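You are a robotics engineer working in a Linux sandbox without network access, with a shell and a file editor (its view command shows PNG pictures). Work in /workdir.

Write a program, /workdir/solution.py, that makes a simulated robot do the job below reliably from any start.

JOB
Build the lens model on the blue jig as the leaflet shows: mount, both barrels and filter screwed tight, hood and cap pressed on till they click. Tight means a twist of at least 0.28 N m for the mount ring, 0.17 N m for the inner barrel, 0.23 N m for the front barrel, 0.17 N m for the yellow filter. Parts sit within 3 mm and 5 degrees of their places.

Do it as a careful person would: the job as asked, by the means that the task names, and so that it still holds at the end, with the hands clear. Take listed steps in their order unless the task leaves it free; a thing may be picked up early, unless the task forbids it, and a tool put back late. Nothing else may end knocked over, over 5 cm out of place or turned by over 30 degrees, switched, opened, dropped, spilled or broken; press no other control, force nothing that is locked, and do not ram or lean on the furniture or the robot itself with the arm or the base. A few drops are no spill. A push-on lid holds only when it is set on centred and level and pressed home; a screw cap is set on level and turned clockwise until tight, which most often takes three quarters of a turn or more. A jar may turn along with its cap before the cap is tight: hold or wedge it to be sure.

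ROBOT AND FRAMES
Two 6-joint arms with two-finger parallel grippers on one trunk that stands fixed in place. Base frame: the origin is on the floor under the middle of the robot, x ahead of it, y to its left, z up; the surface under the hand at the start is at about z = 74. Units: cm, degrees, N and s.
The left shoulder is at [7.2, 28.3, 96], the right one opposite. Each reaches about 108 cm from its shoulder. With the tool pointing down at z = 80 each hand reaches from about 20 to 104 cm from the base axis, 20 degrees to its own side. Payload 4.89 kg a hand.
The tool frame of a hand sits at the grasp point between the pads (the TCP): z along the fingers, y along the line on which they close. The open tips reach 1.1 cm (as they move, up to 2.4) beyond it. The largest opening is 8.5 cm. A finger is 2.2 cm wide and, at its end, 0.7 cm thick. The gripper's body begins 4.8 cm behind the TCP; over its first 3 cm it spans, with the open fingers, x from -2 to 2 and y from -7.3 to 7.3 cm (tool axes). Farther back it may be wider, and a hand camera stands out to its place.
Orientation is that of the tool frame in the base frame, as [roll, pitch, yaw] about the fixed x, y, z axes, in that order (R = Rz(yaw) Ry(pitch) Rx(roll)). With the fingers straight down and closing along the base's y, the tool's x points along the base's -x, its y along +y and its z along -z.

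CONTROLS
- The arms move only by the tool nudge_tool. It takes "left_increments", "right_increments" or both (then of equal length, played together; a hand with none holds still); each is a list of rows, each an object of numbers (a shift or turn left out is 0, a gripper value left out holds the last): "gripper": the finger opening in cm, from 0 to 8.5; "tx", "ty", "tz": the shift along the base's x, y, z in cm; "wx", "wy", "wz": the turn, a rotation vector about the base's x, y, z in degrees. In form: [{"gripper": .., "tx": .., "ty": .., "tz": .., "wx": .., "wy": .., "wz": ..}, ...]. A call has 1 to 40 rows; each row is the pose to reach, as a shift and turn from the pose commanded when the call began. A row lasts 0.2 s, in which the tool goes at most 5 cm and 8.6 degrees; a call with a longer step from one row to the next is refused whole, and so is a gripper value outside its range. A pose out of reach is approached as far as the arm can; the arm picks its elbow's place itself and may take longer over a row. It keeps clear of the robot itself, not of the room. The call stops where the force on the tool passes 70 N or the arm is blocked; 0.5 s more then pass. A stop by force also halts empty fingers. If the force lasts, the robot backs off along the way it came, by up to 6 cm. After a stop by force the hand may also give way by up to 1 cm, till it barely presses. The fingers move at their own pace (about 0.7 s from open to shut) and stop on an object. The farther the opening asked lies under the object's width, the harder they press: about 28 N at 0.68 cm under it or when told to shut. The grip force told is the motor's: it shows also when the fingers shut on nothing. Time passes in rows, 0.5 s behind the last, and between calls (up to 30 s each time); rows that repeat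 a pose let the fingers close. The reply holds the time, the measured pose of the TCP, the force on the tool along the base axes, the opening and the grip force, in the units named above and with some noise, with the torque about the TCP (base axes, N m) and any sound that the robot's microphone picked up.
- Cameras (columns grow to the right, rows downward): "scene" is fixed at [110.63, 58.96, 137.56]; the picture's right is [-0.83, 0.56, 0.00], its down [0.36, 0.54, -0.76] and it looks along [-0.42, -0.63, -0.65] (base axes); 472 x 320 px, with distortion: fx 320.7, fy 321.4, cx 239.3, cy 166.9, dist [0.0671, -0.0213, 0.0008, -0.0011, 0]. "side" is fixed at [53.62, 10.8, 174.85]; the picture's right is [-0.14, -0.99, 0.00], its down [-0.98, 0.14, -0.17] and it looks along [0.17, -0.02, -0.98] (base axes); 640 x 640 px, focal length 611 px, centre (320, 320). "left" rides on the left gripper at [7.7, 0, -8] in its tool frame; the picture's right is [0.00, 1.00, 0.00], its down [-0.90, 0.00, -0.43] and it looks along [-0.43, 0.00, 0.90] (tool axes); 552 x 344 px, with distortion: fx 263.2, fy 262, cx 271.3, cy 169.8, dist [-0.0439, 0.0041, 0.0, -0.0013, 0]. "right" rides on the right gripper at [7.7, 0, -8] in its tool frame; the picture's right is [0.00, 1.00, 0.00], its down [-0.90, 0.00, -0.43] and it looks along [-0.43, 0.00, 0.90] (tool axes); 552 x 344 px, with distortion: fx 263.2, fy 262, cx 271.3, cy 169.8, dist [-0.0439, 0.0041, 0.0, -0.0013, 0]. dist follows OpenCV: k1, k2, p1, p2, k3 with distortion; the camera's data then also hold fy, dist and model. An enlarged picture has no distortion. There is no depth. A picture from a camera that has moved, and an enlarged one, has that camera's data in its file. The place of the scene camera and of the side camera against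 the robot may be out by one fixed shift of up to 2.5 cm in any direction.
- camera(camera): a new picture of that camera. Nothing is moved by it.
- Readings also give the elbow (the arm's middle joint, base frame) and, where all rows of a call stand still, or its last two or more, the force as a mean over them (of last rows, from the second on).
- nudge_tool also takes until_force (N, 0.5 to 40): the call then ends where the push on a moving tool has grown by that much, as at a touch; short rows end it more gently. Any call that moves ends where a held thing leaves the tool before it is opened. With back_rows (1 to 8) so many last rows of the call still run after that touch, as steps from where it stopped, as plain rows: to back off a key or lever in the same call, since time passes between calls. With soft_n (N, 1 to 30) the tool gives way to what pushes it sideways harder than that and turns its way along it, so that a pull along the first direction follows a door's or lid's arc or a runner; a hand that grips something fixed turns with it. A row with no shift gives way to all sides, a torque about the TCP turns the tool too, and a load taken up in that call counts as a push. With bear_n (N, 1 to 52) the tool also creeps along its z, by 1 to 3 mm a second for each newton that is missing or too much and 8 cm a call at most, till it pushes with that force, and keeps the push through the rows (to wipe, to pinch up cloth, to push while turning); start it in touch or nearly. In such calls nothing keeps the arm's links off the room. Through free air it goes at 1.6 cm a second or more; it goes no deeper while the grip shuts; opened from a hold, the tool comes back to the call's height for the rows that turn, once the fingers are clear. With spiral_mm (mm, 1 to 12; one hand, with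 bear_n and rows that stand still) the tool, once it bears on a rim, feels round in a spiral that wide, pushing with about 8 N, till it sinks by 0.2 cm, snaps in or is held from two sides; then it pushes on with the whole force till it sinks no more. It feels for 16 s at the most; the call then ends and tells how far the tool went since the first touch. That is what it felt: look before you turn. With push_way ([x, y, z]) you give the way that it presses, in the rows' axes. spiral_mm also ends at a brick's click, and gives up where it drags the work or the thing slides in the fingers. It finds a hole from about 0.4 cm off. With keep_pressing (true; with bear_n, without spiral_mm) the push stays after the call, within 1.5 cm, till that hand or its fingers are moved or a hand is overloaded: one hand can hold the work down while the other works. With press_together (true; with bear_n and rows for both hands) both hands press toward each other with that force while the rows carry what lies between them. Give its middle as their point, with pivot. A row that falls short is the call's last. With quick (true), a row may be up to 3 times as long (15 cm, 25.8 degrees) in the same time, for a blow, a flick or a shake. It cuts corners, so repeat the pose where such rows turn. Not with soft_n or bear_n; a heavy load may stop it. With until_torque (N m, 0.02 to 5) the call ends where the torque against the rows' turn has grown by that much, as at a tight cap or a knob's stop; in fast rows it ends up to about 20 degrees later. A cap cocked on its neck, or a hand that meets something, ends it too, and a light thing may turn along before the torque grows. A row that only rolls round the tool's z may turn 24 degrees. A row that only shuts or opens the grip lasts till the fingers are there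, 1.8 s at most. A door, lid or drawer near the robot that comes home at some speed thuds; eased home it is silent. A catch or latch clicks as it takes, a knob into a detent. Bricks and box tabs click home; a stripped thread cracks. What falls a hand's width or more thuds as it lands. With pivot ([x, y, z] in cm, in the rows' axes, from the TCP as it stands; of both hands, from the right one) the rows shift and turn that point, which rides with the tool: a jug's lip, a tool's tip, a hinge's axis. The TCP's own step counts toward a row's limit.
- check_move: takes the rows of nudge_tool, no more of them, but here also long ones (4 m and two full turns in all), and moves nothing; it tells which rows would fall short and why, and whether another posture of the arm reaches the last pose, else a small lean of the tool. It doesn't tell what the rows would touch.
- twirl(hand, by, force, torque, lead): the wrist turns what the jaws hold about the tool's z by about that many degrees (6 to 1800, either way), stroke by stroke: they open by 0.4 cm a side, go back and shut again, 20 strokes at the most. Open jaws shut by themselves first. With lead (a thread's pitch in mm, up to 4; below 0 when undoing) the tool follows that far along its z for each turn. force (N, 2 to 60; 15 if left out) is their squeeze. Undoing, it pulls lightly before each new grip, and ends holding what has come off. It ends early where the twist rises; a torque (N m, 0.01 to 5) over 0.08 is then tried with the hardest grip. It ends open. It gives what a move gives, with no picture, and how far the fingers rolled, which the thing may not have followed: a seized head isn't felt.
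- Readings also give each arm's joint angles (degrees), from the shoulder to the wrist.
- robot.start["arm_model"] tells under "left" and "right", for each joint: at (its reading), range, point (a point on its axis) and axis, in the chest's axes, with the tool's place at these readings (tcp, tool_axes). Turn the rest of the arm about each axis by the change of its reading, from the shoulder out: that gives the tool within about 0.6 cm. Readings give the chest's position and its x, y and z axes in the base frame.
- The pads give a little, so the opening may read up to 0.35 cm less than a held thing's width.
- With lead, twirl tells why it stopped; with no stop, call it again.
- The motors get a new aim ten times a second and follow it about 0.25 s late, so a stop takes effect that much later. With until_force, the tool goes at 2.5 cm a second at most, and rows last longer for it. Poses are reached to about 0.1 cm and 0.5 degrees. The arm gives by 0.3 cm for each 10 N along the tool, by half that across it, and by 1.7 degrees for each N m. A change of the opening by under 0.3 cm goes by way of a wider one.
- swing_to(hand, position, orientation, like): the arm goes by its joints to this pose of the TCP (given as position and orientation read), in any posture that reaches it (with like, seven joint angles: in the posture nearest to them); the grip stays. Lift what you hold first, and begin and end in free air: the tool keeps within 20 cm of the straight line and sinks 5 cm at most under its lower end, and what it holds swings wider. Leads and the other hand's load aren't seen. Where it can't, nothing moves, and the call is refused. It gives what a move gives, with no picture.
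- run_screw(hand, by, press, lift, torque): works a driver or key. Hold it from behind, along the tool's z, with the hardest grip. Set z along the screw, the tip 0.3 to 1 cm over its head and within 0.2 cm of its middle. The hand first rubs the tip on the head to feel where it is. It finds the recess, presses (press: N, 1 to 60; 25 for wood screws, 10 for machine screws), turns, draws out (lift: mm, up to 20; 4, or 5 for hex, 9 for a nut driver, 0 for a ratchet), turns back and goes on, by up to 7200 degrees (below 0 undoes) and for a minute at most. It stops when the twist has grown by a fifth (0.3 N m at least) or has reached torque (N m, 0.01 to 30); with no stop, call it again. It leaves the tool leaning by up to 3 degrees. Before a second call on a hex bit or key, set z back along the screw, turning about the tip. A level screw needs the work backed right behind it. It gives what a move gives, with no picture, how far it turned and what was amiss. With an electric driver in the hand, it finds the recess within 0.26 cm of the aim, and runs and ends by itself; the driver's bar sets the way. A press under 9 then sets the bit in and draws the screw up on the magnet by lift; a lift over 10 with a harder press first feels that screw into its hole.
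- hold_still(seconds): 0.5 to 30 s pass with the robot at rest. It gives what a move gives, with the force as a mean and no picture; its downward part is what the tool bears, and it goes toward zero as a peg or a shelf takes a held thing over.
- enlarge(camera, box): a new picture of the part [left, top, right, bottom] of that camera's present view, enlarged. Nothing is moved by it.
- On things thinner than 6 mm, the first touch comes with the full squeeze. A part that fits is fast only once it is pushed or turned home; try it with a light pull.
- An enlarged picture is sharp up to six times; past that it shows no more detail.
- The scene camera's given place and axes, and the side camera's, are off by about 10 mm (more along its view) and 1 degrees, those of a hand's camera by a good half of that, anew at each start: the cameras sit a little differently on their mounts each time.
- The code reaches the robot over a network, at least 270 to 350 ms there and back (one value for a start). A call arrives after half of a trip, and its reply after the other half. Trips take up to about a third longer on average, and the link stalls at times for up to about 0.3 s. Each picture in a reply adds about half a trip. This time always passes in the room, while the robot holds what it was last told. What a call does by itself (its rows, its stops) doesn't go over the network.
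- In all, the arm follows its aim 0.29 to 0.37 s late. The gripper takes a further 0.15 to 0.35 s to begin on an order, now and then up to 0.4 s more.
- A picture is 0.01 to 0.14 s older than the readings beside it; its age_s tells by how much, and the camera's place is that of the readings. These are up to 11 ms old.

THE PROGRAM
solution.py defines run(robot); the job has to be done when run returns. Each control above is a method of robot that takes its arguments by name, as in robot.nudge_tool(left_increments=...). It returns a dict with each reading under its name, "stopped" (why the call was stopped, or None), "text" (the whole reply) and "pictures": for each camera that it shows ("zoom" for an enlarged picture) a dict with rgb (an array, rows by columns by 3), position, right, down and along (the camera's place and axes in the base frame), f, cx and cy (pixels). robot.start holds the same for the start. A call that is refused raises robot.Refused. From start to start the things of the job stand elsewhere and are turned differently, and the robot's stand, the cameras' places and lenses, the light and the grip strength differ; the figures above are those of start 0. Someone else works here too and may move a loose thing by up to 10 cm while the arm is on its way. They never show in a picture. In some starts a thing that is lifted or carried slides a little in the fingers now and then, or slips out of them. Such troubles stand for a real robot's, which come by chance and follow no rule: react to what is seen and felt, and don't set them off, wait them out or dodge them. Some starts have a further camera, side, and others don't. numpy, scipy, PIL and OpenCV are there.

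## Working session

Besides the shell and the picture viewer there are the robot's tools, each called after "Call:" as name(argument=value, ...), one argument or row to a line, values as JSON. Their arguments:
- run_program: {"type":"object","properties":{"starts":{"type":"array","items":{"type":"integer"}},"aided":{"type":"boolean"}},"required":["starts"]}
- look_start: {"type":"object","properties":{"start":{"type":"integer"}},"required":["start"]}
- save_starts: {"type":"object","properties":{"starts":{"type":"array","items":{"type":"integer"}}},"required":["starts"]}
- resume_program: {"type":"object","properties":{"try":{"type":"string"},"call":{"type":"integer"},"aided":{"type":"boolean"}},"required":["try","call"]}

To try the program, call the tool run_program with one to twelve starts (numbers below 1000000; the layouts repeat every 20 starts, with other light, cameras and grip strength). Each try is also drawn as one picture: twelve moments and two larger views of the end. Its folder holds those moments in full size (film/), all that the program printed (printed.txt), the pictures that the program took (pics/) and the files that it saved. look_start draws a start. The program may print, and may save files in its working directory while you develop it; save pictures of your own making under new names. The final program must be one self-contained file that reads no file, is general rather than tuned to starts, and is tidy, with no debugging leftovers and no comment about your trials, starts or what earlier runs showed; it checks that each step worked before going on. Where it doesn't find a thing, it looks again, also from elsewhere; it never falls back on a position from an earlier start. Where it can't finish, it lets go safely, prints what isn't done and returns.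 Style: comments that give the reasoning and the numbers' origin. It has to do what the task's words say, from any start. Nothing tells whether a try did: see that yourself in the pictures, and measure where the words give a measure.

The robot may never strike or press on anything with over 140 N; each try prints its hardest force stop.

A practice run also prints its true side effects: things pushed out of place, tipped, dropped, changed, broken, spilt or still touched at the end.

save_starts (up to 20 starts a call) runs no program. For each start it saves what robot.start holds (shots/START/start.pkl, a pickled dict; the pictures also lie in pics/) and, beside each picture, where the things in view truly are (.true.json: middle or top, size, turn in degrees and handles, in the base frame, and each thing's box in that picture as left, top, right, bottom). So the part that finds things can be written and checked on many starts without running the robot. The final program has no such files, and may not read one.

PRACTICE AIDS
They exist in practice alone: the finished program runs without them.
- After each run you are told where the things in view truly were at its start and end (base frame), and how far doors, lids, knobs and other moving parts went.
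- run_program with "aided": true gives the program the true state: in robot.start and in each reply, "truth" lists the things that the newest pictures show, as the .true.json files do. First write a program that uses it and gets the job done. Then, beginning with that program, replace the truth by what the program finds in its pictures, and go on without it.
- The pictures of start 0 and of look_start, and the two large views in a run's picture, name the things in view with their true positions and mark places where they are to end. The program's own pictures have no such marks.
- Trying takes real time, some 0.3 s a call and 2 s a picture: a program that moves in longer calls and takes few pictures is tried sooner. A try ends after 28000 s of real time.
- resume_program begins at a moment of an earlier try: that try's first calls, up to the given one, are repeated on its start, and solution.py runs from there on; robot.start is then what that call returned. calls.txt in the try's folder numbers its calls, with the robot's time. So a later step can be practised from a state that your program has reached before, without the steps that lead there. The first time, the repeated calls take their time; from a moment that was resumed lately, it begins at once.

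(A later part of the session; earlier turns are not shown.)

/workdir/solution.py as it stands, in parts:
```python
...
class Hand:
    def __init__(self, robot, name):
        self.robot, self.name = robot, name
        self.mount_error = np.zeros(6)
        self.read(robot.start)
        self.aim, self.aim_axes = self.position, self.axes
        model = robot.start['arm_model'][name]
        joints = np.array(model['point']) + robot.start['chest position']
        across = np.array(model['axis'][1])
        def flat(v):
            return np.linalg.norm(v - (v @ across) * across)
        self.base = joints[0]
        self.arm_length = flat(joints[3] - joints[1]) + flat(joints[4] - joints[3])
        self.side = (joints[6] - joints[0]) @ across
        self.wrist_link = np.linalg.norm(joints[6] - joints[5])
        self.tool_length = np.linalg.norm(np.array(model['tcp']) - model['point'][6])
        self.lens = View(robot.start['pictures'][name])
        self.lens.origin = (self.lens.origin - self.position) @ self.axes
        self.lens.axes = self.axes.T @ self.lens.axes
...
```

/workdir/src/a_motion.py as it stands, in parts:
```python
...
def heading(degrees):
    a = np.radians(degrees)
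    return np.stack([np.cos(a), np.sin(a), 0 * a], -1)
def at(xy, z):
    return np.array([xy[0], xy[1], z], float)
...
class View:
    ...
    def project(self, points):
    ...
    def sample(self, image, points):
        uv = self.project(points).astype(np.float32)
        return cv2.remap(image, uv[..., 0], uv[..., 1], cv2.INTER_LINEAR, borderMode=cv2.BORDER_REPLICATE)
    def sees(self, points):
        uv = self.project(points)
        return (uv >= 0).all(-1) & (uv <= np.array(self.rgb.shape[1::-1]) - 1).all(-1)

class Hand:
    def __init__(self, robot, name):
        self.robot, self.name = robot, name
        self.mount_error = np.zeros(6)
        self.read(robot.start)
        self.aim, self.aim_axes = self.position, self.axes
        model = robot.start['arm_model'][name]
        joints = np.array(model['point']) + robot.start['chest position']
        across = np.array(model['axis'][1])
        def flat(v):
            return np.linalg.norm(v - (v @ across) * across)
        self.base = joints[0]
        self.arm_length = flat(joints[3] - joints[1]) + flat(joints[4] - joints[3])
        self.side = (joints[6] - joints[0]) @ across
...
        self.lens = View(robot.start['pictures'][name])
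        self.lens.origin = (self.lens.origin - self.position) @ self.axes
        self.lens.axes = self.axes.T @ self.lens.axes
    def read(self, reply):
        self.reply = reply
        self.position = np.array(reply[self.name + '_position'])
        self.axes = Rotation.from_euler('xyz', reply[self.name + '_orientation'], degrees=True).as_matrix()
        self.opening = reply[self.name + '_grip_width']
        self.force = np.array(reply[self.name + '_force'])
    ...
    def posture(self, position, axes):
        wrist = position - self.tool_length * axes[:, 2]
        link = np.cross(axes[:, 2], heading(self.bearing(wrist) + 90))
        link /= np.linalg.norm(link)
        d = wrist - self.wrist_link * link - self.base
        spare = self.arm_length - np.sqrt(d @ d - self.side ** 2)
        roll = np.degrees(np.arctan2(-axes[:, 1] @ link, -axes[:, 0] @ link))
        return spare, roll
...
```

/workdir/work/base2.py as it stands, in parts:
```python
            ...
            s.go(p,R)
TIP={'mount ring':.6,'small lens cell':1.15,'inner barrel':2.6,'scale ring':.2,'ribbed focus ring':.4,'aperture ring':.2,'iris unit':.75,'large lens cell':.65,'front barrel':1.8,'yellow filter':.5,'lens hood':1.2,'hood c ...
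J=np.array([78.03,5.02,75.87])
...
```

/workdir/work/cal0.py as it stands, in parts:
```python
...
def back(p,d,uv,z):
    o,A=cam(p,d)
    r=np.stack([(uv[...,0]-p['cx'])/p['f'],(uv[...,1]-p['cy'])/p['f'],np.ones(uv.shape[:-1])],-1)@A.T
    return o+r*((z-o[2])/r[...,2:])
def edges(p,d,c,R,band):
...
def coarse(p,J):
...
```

View /workdir/work/m.png

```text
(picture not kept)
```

View /workdir/work/m1.png

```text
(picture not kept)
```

```bash
cd /workdir; python3 - <<'E'
import re
s=open('src/a_motion.py').read()
s=s.replace("""        self.wrist_link = np.linalg.norm(joints[6] - joints[5])
        self.tool_length = np.linalg.norm(np.array(model['tcp']) - model['point'][6])
""","""        self.wrist_link = abs((joints[6] - joints[5]) @ model['axis'][5])
        self.tool_length = abs(np.subtract(model['tcp'], model['point'][5]) @ model['axis'][6])
""")
open('src/a_motion.py','w').write(s)
E
python3 - <<'E'
import pickle, numpy as np, cv2
exec(open('/workdir/src/a_motion.py').read())
class R: pass
r=R(); r.start=pickle.load(open('/workdir/shots/4/start.pkl','rb'))
for n in ('left','right'):
    h=Hand(r,n); print(h.arm_length,h.side,h.wrist_link,h.tool_length,h.base,h.posture(h.position,h.axes), r.start[n+'_joint angles'])
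# pictures of the gripper
ims=[]
for i,box in ((3,(270,0,472,200)),(5,(270,0,472,200)),(12,(60,0,262,200)),(14,(270,40,472,240))):
    s=pickle.load(open(f'/workdir/shots/{i}/start.pkl','rb'))
    im=s['pictures']['scene']['rgb'].copy()
    v=View(s['pictures']['scene'])
    im=cv2.resize(im,None,fx=2.4,fy=2.4,interpolation=cv2.INTER_CUBIC)
    im=np.clip((im/255.)**0.6*255,0,255).astype(np.uint8)
    r.start=s
    for n in ('left','right'):
        h=Hand(r,n)
        for p in [(0,0,0),(7.7,0,-8),(0,0,-4.8),(0,0,-14.2),(0,0,-24.2),(-5,0,-8),(0,7.3,-6.3),(0,-7.3,-6.3)]:
            u=(v.project(h.position+h.axes@np.array(p))+.5)*2.4
            cv2.circle(im,tuple(u.astype(int).tolist()),2,(255,0,0),-1)
    b=(np.array(box)*2.4).astype(int)
    ims.append(im[b[1]:b[1]+480,b[0]:b[0]+480])
cv2.imwrite('/workdir/work/m.png',np.hstack(ims)[...,::-1])
E
```

```text
81.70265250181097 -13.406009999999995 10.003841 24.202889 [ 6.01 42.01 95.99] (np.float64(25.037246502278485), np.float64(-2.1429561213028117)) [-2.1, 6.2, 0.0, 92.3, 98.6, 90.0, -2.1]
81.6991351529364 13.403046999999999 10.004250000000003 24.208536000000002 [  6.01 -41.99  95.99] (np.float64(22.015847492294697), np.float64(-13.826102698622131)) [13.8, 13.1, 0.0, 86.2, 99.3, 90.0, 13.8]
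```

View /workdir/work/m.png

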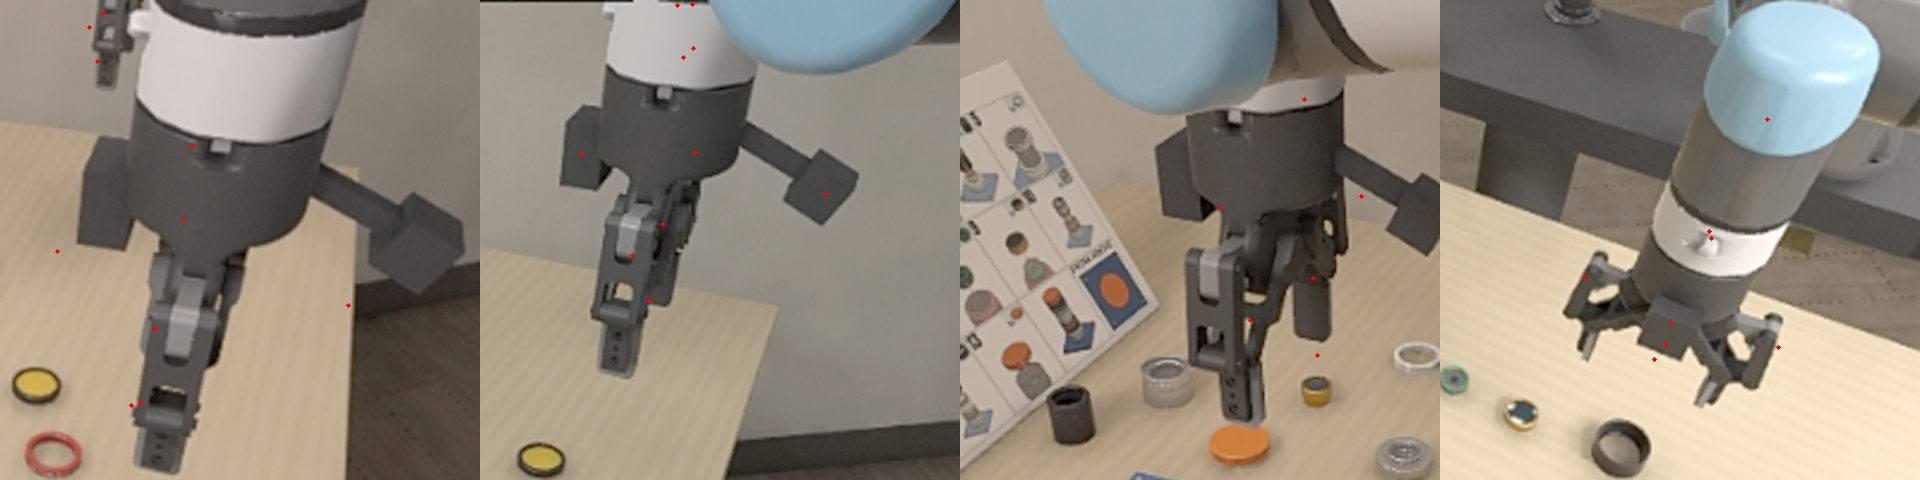

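```bash
cd /workdir; cat > work/rims.py <<'E'
import pickle, sys
exec(open('/workdir/src/a_motion.py').read())
sys.path.insert(0,'/workdir/work')
import cal0
names=['mount ring','small lens cell','inner barrel','scale ring','ribbed focus ring','aperture ring','iris unit','large lens cell','front barrel','yellow filter','lens hood','hood cap']
def calib(ps,J):
    E=[cal0.edges(p,np.zeros(6),cal0.coarse(p,J),2.55,0.3) for p in ps]
    def res(x):
        return np.concatenate([np.linalg.norm(cal0.back(p,x,e,75.9)[:,:2]-x[6:8],axis=1)-x[8] for p,e in zip(ps,E)]+[x[:3]*.01,x[3:6]*.3])
    x=np.r_[np.zeros(6),J[:2],2.59]
    for it in range(3):
        s=least_squares(res,x,loss='cauchy',f_scale=0.02,x_scale=[1,1,1,.05,.05,.05,1,1,1]); x=s.x
        E=[cal0.edges(p,x,np.r_[x[6:8],75.9],x[8],0.15) for p in ps]
    x[3:6]=np.degrees(x[3:6])
    return x,np.median(abs(s.fun))
CAL={}
for s in (3,4,7,9):
    D=pickle.load(open(f'/workdir/runs/010_start{s}/data.pkl','rb'))
    for h in ('left','right'):
        x,r=calib([p for n,p in D['cal'] if n==h],D['J'])
        print(s,h,x.round(3),r.round(3)); CAL[s,h]=x
pickle.dump(CAL,open('/workdir/work/cal010.pkl','wb'))
E
python3 work/rims.py
```

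```text
3 left [ 3.3300e-01 -1.3600e-01  4.2900e-01  7.0000e-03  2.6800e-01 -1.0500e-01
  7.8067e+01  1.0048e+01  2.6000e+00] 0.01
3 right [ 3.0500e-01 -9.7000e-02  7.7000e-02 -5.7400e-01 -2.2300e-01  2.8800e-01
  7.8040e+01  1.0004e+01  2.5850e+00] 0.01
4 left [-1.3800e-01  6.1900e-01 -6.9600e-01  1.5300e-01 -4.8000e-02 -4.1400e-01
  8.3094e+01  9.9990e+00  2.6010e+00] 0.01
4 right [ 2.7500e-01  6.0000e-03 -3.6000e-01  7.9100e-01 -6.2000e-02  2.0800e-01
  8.3042e+01  9.9620e+00  2.5750e+00] 0.01
7 left [ 5.1300e-01 -2.7500e-01  5.3600e-01  3.8700e-01  4.0000e-02  1.3700e-01
  8.2930e+01  1.0007e+01  2.6030e+00] 0.01
7 right [ 0.354  0.24   0.615 -0.379  0.981  0.111 82.967 10.012  2.586] 0.01
9 left [ 0.188  0.406  0.406  0.352 -0.294 -0.334 73.085 10.035  2.582] 0.01
9 right [-0.504 -0.346  0.139  0.076 -0.76   0.361 73.06   9.974  2.586] 0.01
```

```bash
cd /workdir; cat > work/rims2.py <<'E'
import pickle, sys
exec(open('/workdir/src/a_motion.py').read())
from scipy.ndimage import maximum_filter
names=['mount ring','small lens cell','inner barrel','scale ring','ribbed focus ring','aperture ring','iris unit','large lens cell','front barrel','yellow filter','lens hood','hood cap']
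CAL=pickle.load(open('/workdir/work/cal010.pkl','rb'))
acc={n:[] for n in names}
rr=np.arange(0.4,3.1,0.01); a=np.arange(0,360,5.)
for s in (3,4,7,9):
    D=pickle.load(open(f'/workdir/runs/010_start{s}/data.pkl','rb'))
    for h,n,p,T in D['close']:
        v=View(p,CAL[s,h][:6]); c=np.array(T[n]['centre']); H=T[n]['size'][2]
        d=c-v.origin
        if np.hypot(*d[:2])>10: continue
        az=np.degrees(np.arctan2(d[1],d[0]))
        hh=np.arange(-0.1,H+0.25,0.05)
        im=np.sqrt(v.rgb)
        out=[]
        for z in hh:
            P=at(c,74+z)+rr[None,:,None]*heading(a+az)[:,None,:]
            g=np.linalg.norm(gaussian_filter1d(v.sample(im,P),3,axis=1,order=1),axis=2)
            g=np.minimum(g/0.15,1)
            far=np.cos(np.radians(a))>0
            out.append([g[far].mean(0),g[~far].mean(0)])
        acc[n].append(np.array(out))
for n in names:
    m=np.mean(acc[n],0); hh=np.arange(len(m))*0.05-0.1
    print(n,len(acc[n]))
    for tag,mm in (('all',m.mean(1)),('far',m[:,0]),('near',m[:,1])):
        pk=np.argwhere((mm==maximum_filter(mm,(9,15)))&(mm>0.3))
        pk=sorted(pk,key=lambda k:-mm[tuple(k)])[:6]
        print('   ',tag,' '.join(f'r{rr[j]:.2f}/h{hh[i]:.2f}:{mm[i,j]:.2f}' for i,j in pk))
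E
python3 work/rims2.py
```

```text
mount ring 3
    all r1.53/h1.85:0.94 r1.44/h2.00:0.92 r1.52/h1.45:0.91 r1.44/h1.60:0.90 r1.08/h1.30:0.89 r1.11/h0.45:0.89
    far r1.10/h1.25:0.96 r1.44/h2.00:0.95 r1.08/h0.55:0.90 r0.96/h1.80:0.88 r1.46/h1.55:0.88 r1.58/h1.35:0.87
    near r1.55/h1.55:0.96 r1.62/h2.05:0.95 r1.38/h1.85:0.91 r1.09/h0.40:0.90 r0.96/h0.15:0.89 r1.15/h0.85:0.89
small lens cell 4
    all r1.25/h2.15:0.94 r1.51/h2.30:0.83 r1.62/h1.30:0.81 r1.40/h0.15:0.60 r1.29/h-0.10:0.60 r1.01/h0.90:0.48
    far r1.27/h2.10:1.00 r1.24/h2.15:1.00 r1.66/h1.40:0.91 r1.63/h1.75:0.91 r2.46/h-0.05:0.58 r1.27/h-0.05:0.42
    near r1.27/h2.20:0.89 r1.54/h2.30:0.87 r1.52/h0.60:0.83 r1.40/h0.15:0.81 r1.59/h1.20:0.77 r0.48/h0.05:0.68
inner barrel 4
    all r1.95/h4.40:0.93 r1.47/h4.40:0.88 r1.07/h3.95:0.85 r1.33/h4.10:0.75 r1.90/h-0.10:0.63 r1.55/h3.65:0.63
    far r1.38/h4.55:0.96 r2.03/h4.30:0.96 r1.02/h4.05:0.92 r1.56/h3.65:0.82 r1.43/h3.35:0.70 r2.17/h3.35:0.66
    near r1.97/h4.45:0.93 r1.49/h4.45:0.87 r1.97/h0.20:0.84 r1.05/h3.65:0.84 r1.23/h4.00:0.75 r0.49/h2.65:0.68
scale ring 3
    all r2.01/h0.95:0.90 r2.58/h1.05:0.87 r2.17/h-0.10:0.71 r2.52/h0.15:0.63 r1.62/h0.90:0.57 r2.99/h0.35:0.52
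    far r1.91/h1.15:0.91 r2.16/h-0.10:0.91 r2.55/h1.10:0.83 r1.83/h0.55:0.76 r0.99/h1.20:0.66 r1.31/h1.20:0.64
    near r2.58/h1.05:0.92 r2.02/h1.00:0.91 r3.00/h1.00:0.51 r1.59/h0.70:0.44
ribbed focus ring 4
    all r2.79/h1.75:0.77 r2.07/h1.85:0.69 r2.83/h0.50:0.62 r2.13/h0.00:0.62 r1.77/h0.85:0.62 r2.48/h1.05:0.47
    far r2.79/h1.75:0.88 r1.99/h0.25:0.82 r2.07/h1.85:0.69 r1.31/h1.65:0.56 r3.02/h0.30:0.50 r0.87/h2.00:0.45
    near r2.76/h0.15:0.84 r1.97/h1.55:0.77 r2.76/h2.00:0.67 r1.39/h0.00:0.60 r2.11/h-0.10:0.44 r2.39/h0.60:0.43
aperture ring 4
    all r2.61/h1.10:0.96 r2.02/h1.05:0.94 r2.58/h0.05:0.70 r2.18/h-0.10:0.67 r3.00/h0.50:0.54 r1.22/h0.90:0.41
    far r2.60/h1.10:0.98 r1.98/h1.10:0.93 r2.14/h-0.05:0.90 r2.01/h0.25:0.90 r2.13/h1.00:0.87 r1.47/h1.15:0.69
    near r1.99/h0.95:1.00 r2.62/h1.15:0.96 r2.64/h0.40:0.95 r1.64/h1.10:0.40
iris unit 4
    all r1.15/h1.50:0.91 r0.44/h1.45:0.84 r1.67/h1.80:0.77 r1.66/h0.60:0.69 r1.39/h1.05:0.63 r0.85/h0.70:0.63
    far r1.12/h1.60:0.95 r0.46/h1.40:0.86 r1.68/h1.80:0.80 r1.79/h0.40:0.71 r1.20/h-0.10:0.65 r0.45/h-0.05:0.35
    near r1.22/h1.65:0.89 r0.44/h1.45:0.84 r1.67/h1.80:0.75 r1.62/h0.25:0.73 r1.65/h0.70:0.72 r2.04/h1.30:0.51
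large lens cell 4
    all r1.58/h1.65:1.00 r1.84/h1.70:0.87 r1.92/h0.90:0.86 r1.24/h0.40:0.46
    far r1.63/h1.55:1.00 r1.60/h1.60:1.00 r1.61/h1.60:1.00 r1.62/h1.60:1.00 r1.58/h1.65:1.00 r1.59/h1.65:1.00
    near r1.60/h1.70:1.00 r1.83/h0.35:0.92 r1.86/h1.80:0.84
front barrel 3
    all r1.64/h3.10:0.96 r2.27/h3.45:0.94 r2.48/h3.55:0.87 r1.82/h3.55:0.78 r2.01/h2.35:0.73 r1.14/h1.85:0.72
    far r2.25/h3.45:0.99 r1.72/h2.80:0.95 r1.75/h3.15:0.93 r1.64/h3.10:0.92 r2.41/h2.85:0.86 r1.83/h0.60:0.83
    near r1.64/h3.05:1.00 r2.46/h3.55:0.93 r2.28/h3.50:0.90 r2.51/h0.55:0.83 r2.27/h3.05:0.83 r1.20/h2.00:0.71
yellow filter 4
    all r1.91/h1.15:1.00 r2.49/h1.25:0.85 r2.43/h0.15:0.78 r2.26/h0.45:0.67
    far r1.99/h1.00:1.00 r1.96/h1.05:1.00 r1.97/h1.05:1.00 r1.93/h1.10:1.00 r1.94/h1.10:1.00 r1.95/h1.10:1.00
    near r1.91/h1.15:0.99 r2.50/h0.40:0.87 r2.47/h1.20:0.85 r2.85/h1.40:0.56 r2.02/h-0.10:0.46
lens hood 3
    all r2.83/h2.85:0.87 r2.56/h2.75:0.85 r2.62/h3.00:0.82 r2.83/h0.05:0.77 r2.19/h0.95:0.76 r2.73/h2.50:0.73
    far r2.90/h2.75:0.92 r2.28/h0.50:0.88 r2.30/h0.90:0.82 r2.63/h3.00:0.82 r3.01/h2.10:0.80 r1.96/h1.35:0.79
    near r2.55/h2.80:0.92 r2.45/h2.45:0.90 r2.84/h2.90:0.85 r2.84/h0.10:0.84 r2.48/h1.80:0.77 r2.20/h1.65:0.76
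hood cap 3
    all r2.79/h1.30:0.79 r2.97/h1.05:0.78
    far r2.94/h1.10:0.80 r2.73/h1.40:0.78
    near r2.85/h0.55:0.87 r2.78/h1.15:0.86 r2.75/h0.15:0.86
```

```bash
cd /workdir; cat > work/col.py <<'E'
import pickle, sys
exec(open('/workdir/src/a_motion.py').read())
CAL=pickle.load(open('/workdir/work/cal010.pkl','rb'))
B={'mount ring':[(1.8,2.6,1.4)],'small lens cell':[(1.33,1.53,2.1),(0,1.1,2.1)],'inner barrel':[(1.55,1.9,4.4),(0,1.2,4.4)],'scale ring':[(2.15,2.5,1),(0,1.3,1)],'ribbed focus ring':[(2.15,2.65,1.8)],
'aperture ring':[(2.15,2.55,1)],'iris unit':[(1.25,1.6,1.6),(0,1,1.6)],'large lens cell':[(1.65,1.83,1.6),(0,1.4,1.6)],'front barrel':[(1.75,2.45,3.3)],'yellow filter':[(2,2.4,1.2),(0,1.7,1.2)],'lens hood':[(2.6,2.8,2.8)],'hood cap':[(0,2.6,1.3)]}
out={}
for s in (3,4,7,9):
    D=pickle.load(open(f'/workdir/runs/010_start{s}/data.pkl','rb'))
    tab={h:np.median(np.concatenate([p['rgb'][:215].reshape(-1,3) for n,p in D['survey'] if n==h][:2]),0) for h in ('left','right')}
    print(s,tab)
    def add(tag,h,p,n,c):
        v=View(p,CAL[s,h][:6])
        for k,(r0,r1,z) in enumerate(B[n]):
            P=at(c,74+z)+np.linspace(r0,r1,4)[None,:,None]*heading(np.arange(0,360,10.))[:,None,:]
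            if not v.sees(P).all() or (tag=='far' and v.project(P)[...,1].max()>220): continue
            q=np.log((v.sample(v.rgb,P).reshape(-1,3)+8)/(tab[h]+8))
            f=np.c_[q[:,1],q[:,0]-q[:,1],q[:,2]-q[:,1]]
            out.setdefault((n,k,tag),[]).append(np.median(f,0))
    for h,n,p,T in D['close']: add('close',h,p,n,T[n]['centre'])
    for h,p in D['survey']:
        for n,t in D['T0'].items():
            if n in B: add('far',h,p,n,t['centre'])
np.set_printoptions(precision=2,suppress=True)
for k in sorted(out):
    a=np.array(out[k]); print(k,len(a),np.median(a,0),a.min(0),a.max(0))
E
python3 work/col.py
```

```text
3 {'left': array([167., 145., 114.]), 'right': array([141., 117.,  93.])}
4 {'left': array([173., 153., 120.]), 'right': array([164., 144., 109.])}
7 {'left': array([141., 120.,  85.]), 'right': array([142., 115.,  80.])}
9 {'left': array([152., 134., 101.]), 'right': array([137., 117.,  86.])}
('aperture ring', 0, 'close') 4 [-0.97  0.92  0.13] [-1.11  0.8   0.09] [-0.88  0.97  0.15]
('aperture ring', 0, 'far') 9 [-0.83  0.71  0.06] [-1.09  0.38  0.03] [-0.3   0.8   0.18]
('front barrel', 0, 'close') 4 [-0.27 -0.1   0.2 ] [-0.36 -0.11  0.18] [-0.15 -0.08  0.21]
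('front barrel', 0, 'far') 6 [-0.28 -0.09  0.18] [-0.46 -0.1   0.13] [-0.18 -0.06  0.2 ]
('hood cap', 0, 'close') 4 [-0.4   0.56 -0.62] [-0.42  0.49 -0.74] [-0.36  0.58 -0.34]
('hood cap', 0, 'far') 8 [-0.33  0.52 -0.47] [-0.59  0.36 -0.77] [ 0.02  0.59 -0.07]
('inner barrel', 0, 'close') 4 [-1.17 -0.09  0.23] [-1.3  -0.09  0.21] [-0.85 -0.09  0.24]
('inner barrel', 0, 'far') 4 [-0.91 -0.08  0.2 ] [-0.99 -0.09  0.14] [-0.57 -0.05  0.22]
('inner barrel', 1, 'close') 4 [-2.34  0.01  0.05] [-2.49 -0.02  0.02] [-2.19  0.05  0.2 ]
('inner barrel', 1, 'far') 4 [-2.47 -0.03  0.13] [-2.63 -0.05  0.04] [-1.47 -0.02  0.15]
('iris unit', 0, 'close') 4 [-0.33 -0.58 -0.1 ] [-0.43 -0.59 -0.13] [-0.31 -0.56 -0.09]
('iris unit', 0, 'far') 8 [-0.37 -0.35 -0.01] [-0.45 -0.45 -0.06] [ 0.03 -0.19  0.07]
('iris unit', 1, 'close') 4 [-1.35 -0.11  0.21] [-1.57 -0.12  0.17] [-1.2  -0.09  0.24]
('iris unit', 1, 'far') 8 [-0.89 -0.13  0.23] [-1.02 -0.14  0.19] [-0.23 -0.12  0.25]
('large lens cell', 0, 'close') 4 [-0.36  0.14 -0.61] [-0.47  0.12 -0.64] [-0.16  0.14 -0.58]
('large lens cell', 0, 'far') 9 [-0.28  0.06 -0.15] [-0.52 -0.07 -0.28] [0.35 0.08 0.04]
('large lens cell', 1, 'close') 4 [-1.22 -0.38  0.31] [-1.26 -0.39  0.29] [-1.21 -0.37  0.33]
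('large lens cell', 1, 'far') 9 [-1.29 -0.39  0.28] [-1.35 -0.39  0.23] [-0.08 -0.13  0.32]
('lens hood', 0, 'close') 4 [-1.15 -0.08  0.23] [-1.22 -0.09  0.21] [-1.02 -0.08  0.24]
('lens hood', 0, 'far') 5 [-0.72 -0.04  0.1 ] [-1.2  -0.06  0.09] [-0.35 -0.02  0.14]
('mount ring', 0, 'close') 4 [-0.04 -0.09  0.19] [-0.12 -0.1   0.18] [ 0.26 -0.09  0.23]
('mount ring', 0, 'far') 9 [ 0.07 -0.11  0.21] [-0.34 -0.13  0.17] [ 0.68 -0.08  0.25]
('ribbed focus ring', 0, 'close') 4 [-1.44 -0.09  0.23] [-1.5 -0.1  0.2] [-1.39 -0.08  0.23]
('ribbed focus ring', 0, 'far') 7 [-1.43 -0.05  0.13] [-1.46 -0.06  0.11] [-0.83 -0.02  0.17]
('scale ring', 0, 'close') 4 [ 0.39 -0.1   0.17] [ 0.36 -0.1   0.16] [ 0.41 -0.09  0.19]
('scale ring', 0, 'far') 8 [ 0.29 -0.09  0.17] [ 0.17 -0.11  0.15] [ 0.46 -0.07  0.2 ]
('scale ring', 1, 'close') 4 [ 0.05 -0.    0.01] [-0.55 -0.08 -0.01] [0.08 0.   0.2 ]
('scale ring', 1, 'far') 10 [-0.16  0.    0.02] [-0.23 -0.02 -0.03] [0.05 0.01 0.06]
('small lens cell', 0, 'close') 4 [-0.49  0.14 -0.62] [-0.56  0.13 -0.65] [-0.35  0.15 -0.57]
('small lens cell', 0, 'far') 10 [-0.21  0.06 -0.2 ] [-0.59 -0.05 -0.27] [0.29 0.09 0.  ]
('small lens cell', 1, 'close') 4 [-1.31 -0.39  0.3 ] [-1.35 -0.42  0.28] [-1.22 -0.31  0.32]
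('small lens cell', 1, 'far') 11 [-1.16 -0.27  0.27] [-1.39 -0.41  0.25] [ 0.08 -0.13  0.32]
('yellow filter', 0, 'close') 4 [-1.19 -0.08  0.21] [-1.27 -0.09  0.2 ] [-1.14 -0.07  0.22]
('yellow filter', 0, 'far') 10 [-0.86 -0.01  0.01] [-1.15 -0.08 -0.31] [-0.14  0.06  0.19]
('yellow filter', 1, 'close') 4 [-0.08  0.1  -1.21] [-0.13  0.08 -1.24] [ 0.06  0.11 -0.97]
('yellow filter', 1, 'far') 11 [ 0.    0.09 -1.13] [-0.07 -0.15 -1.35] [0.74 0.1  0.29]
```

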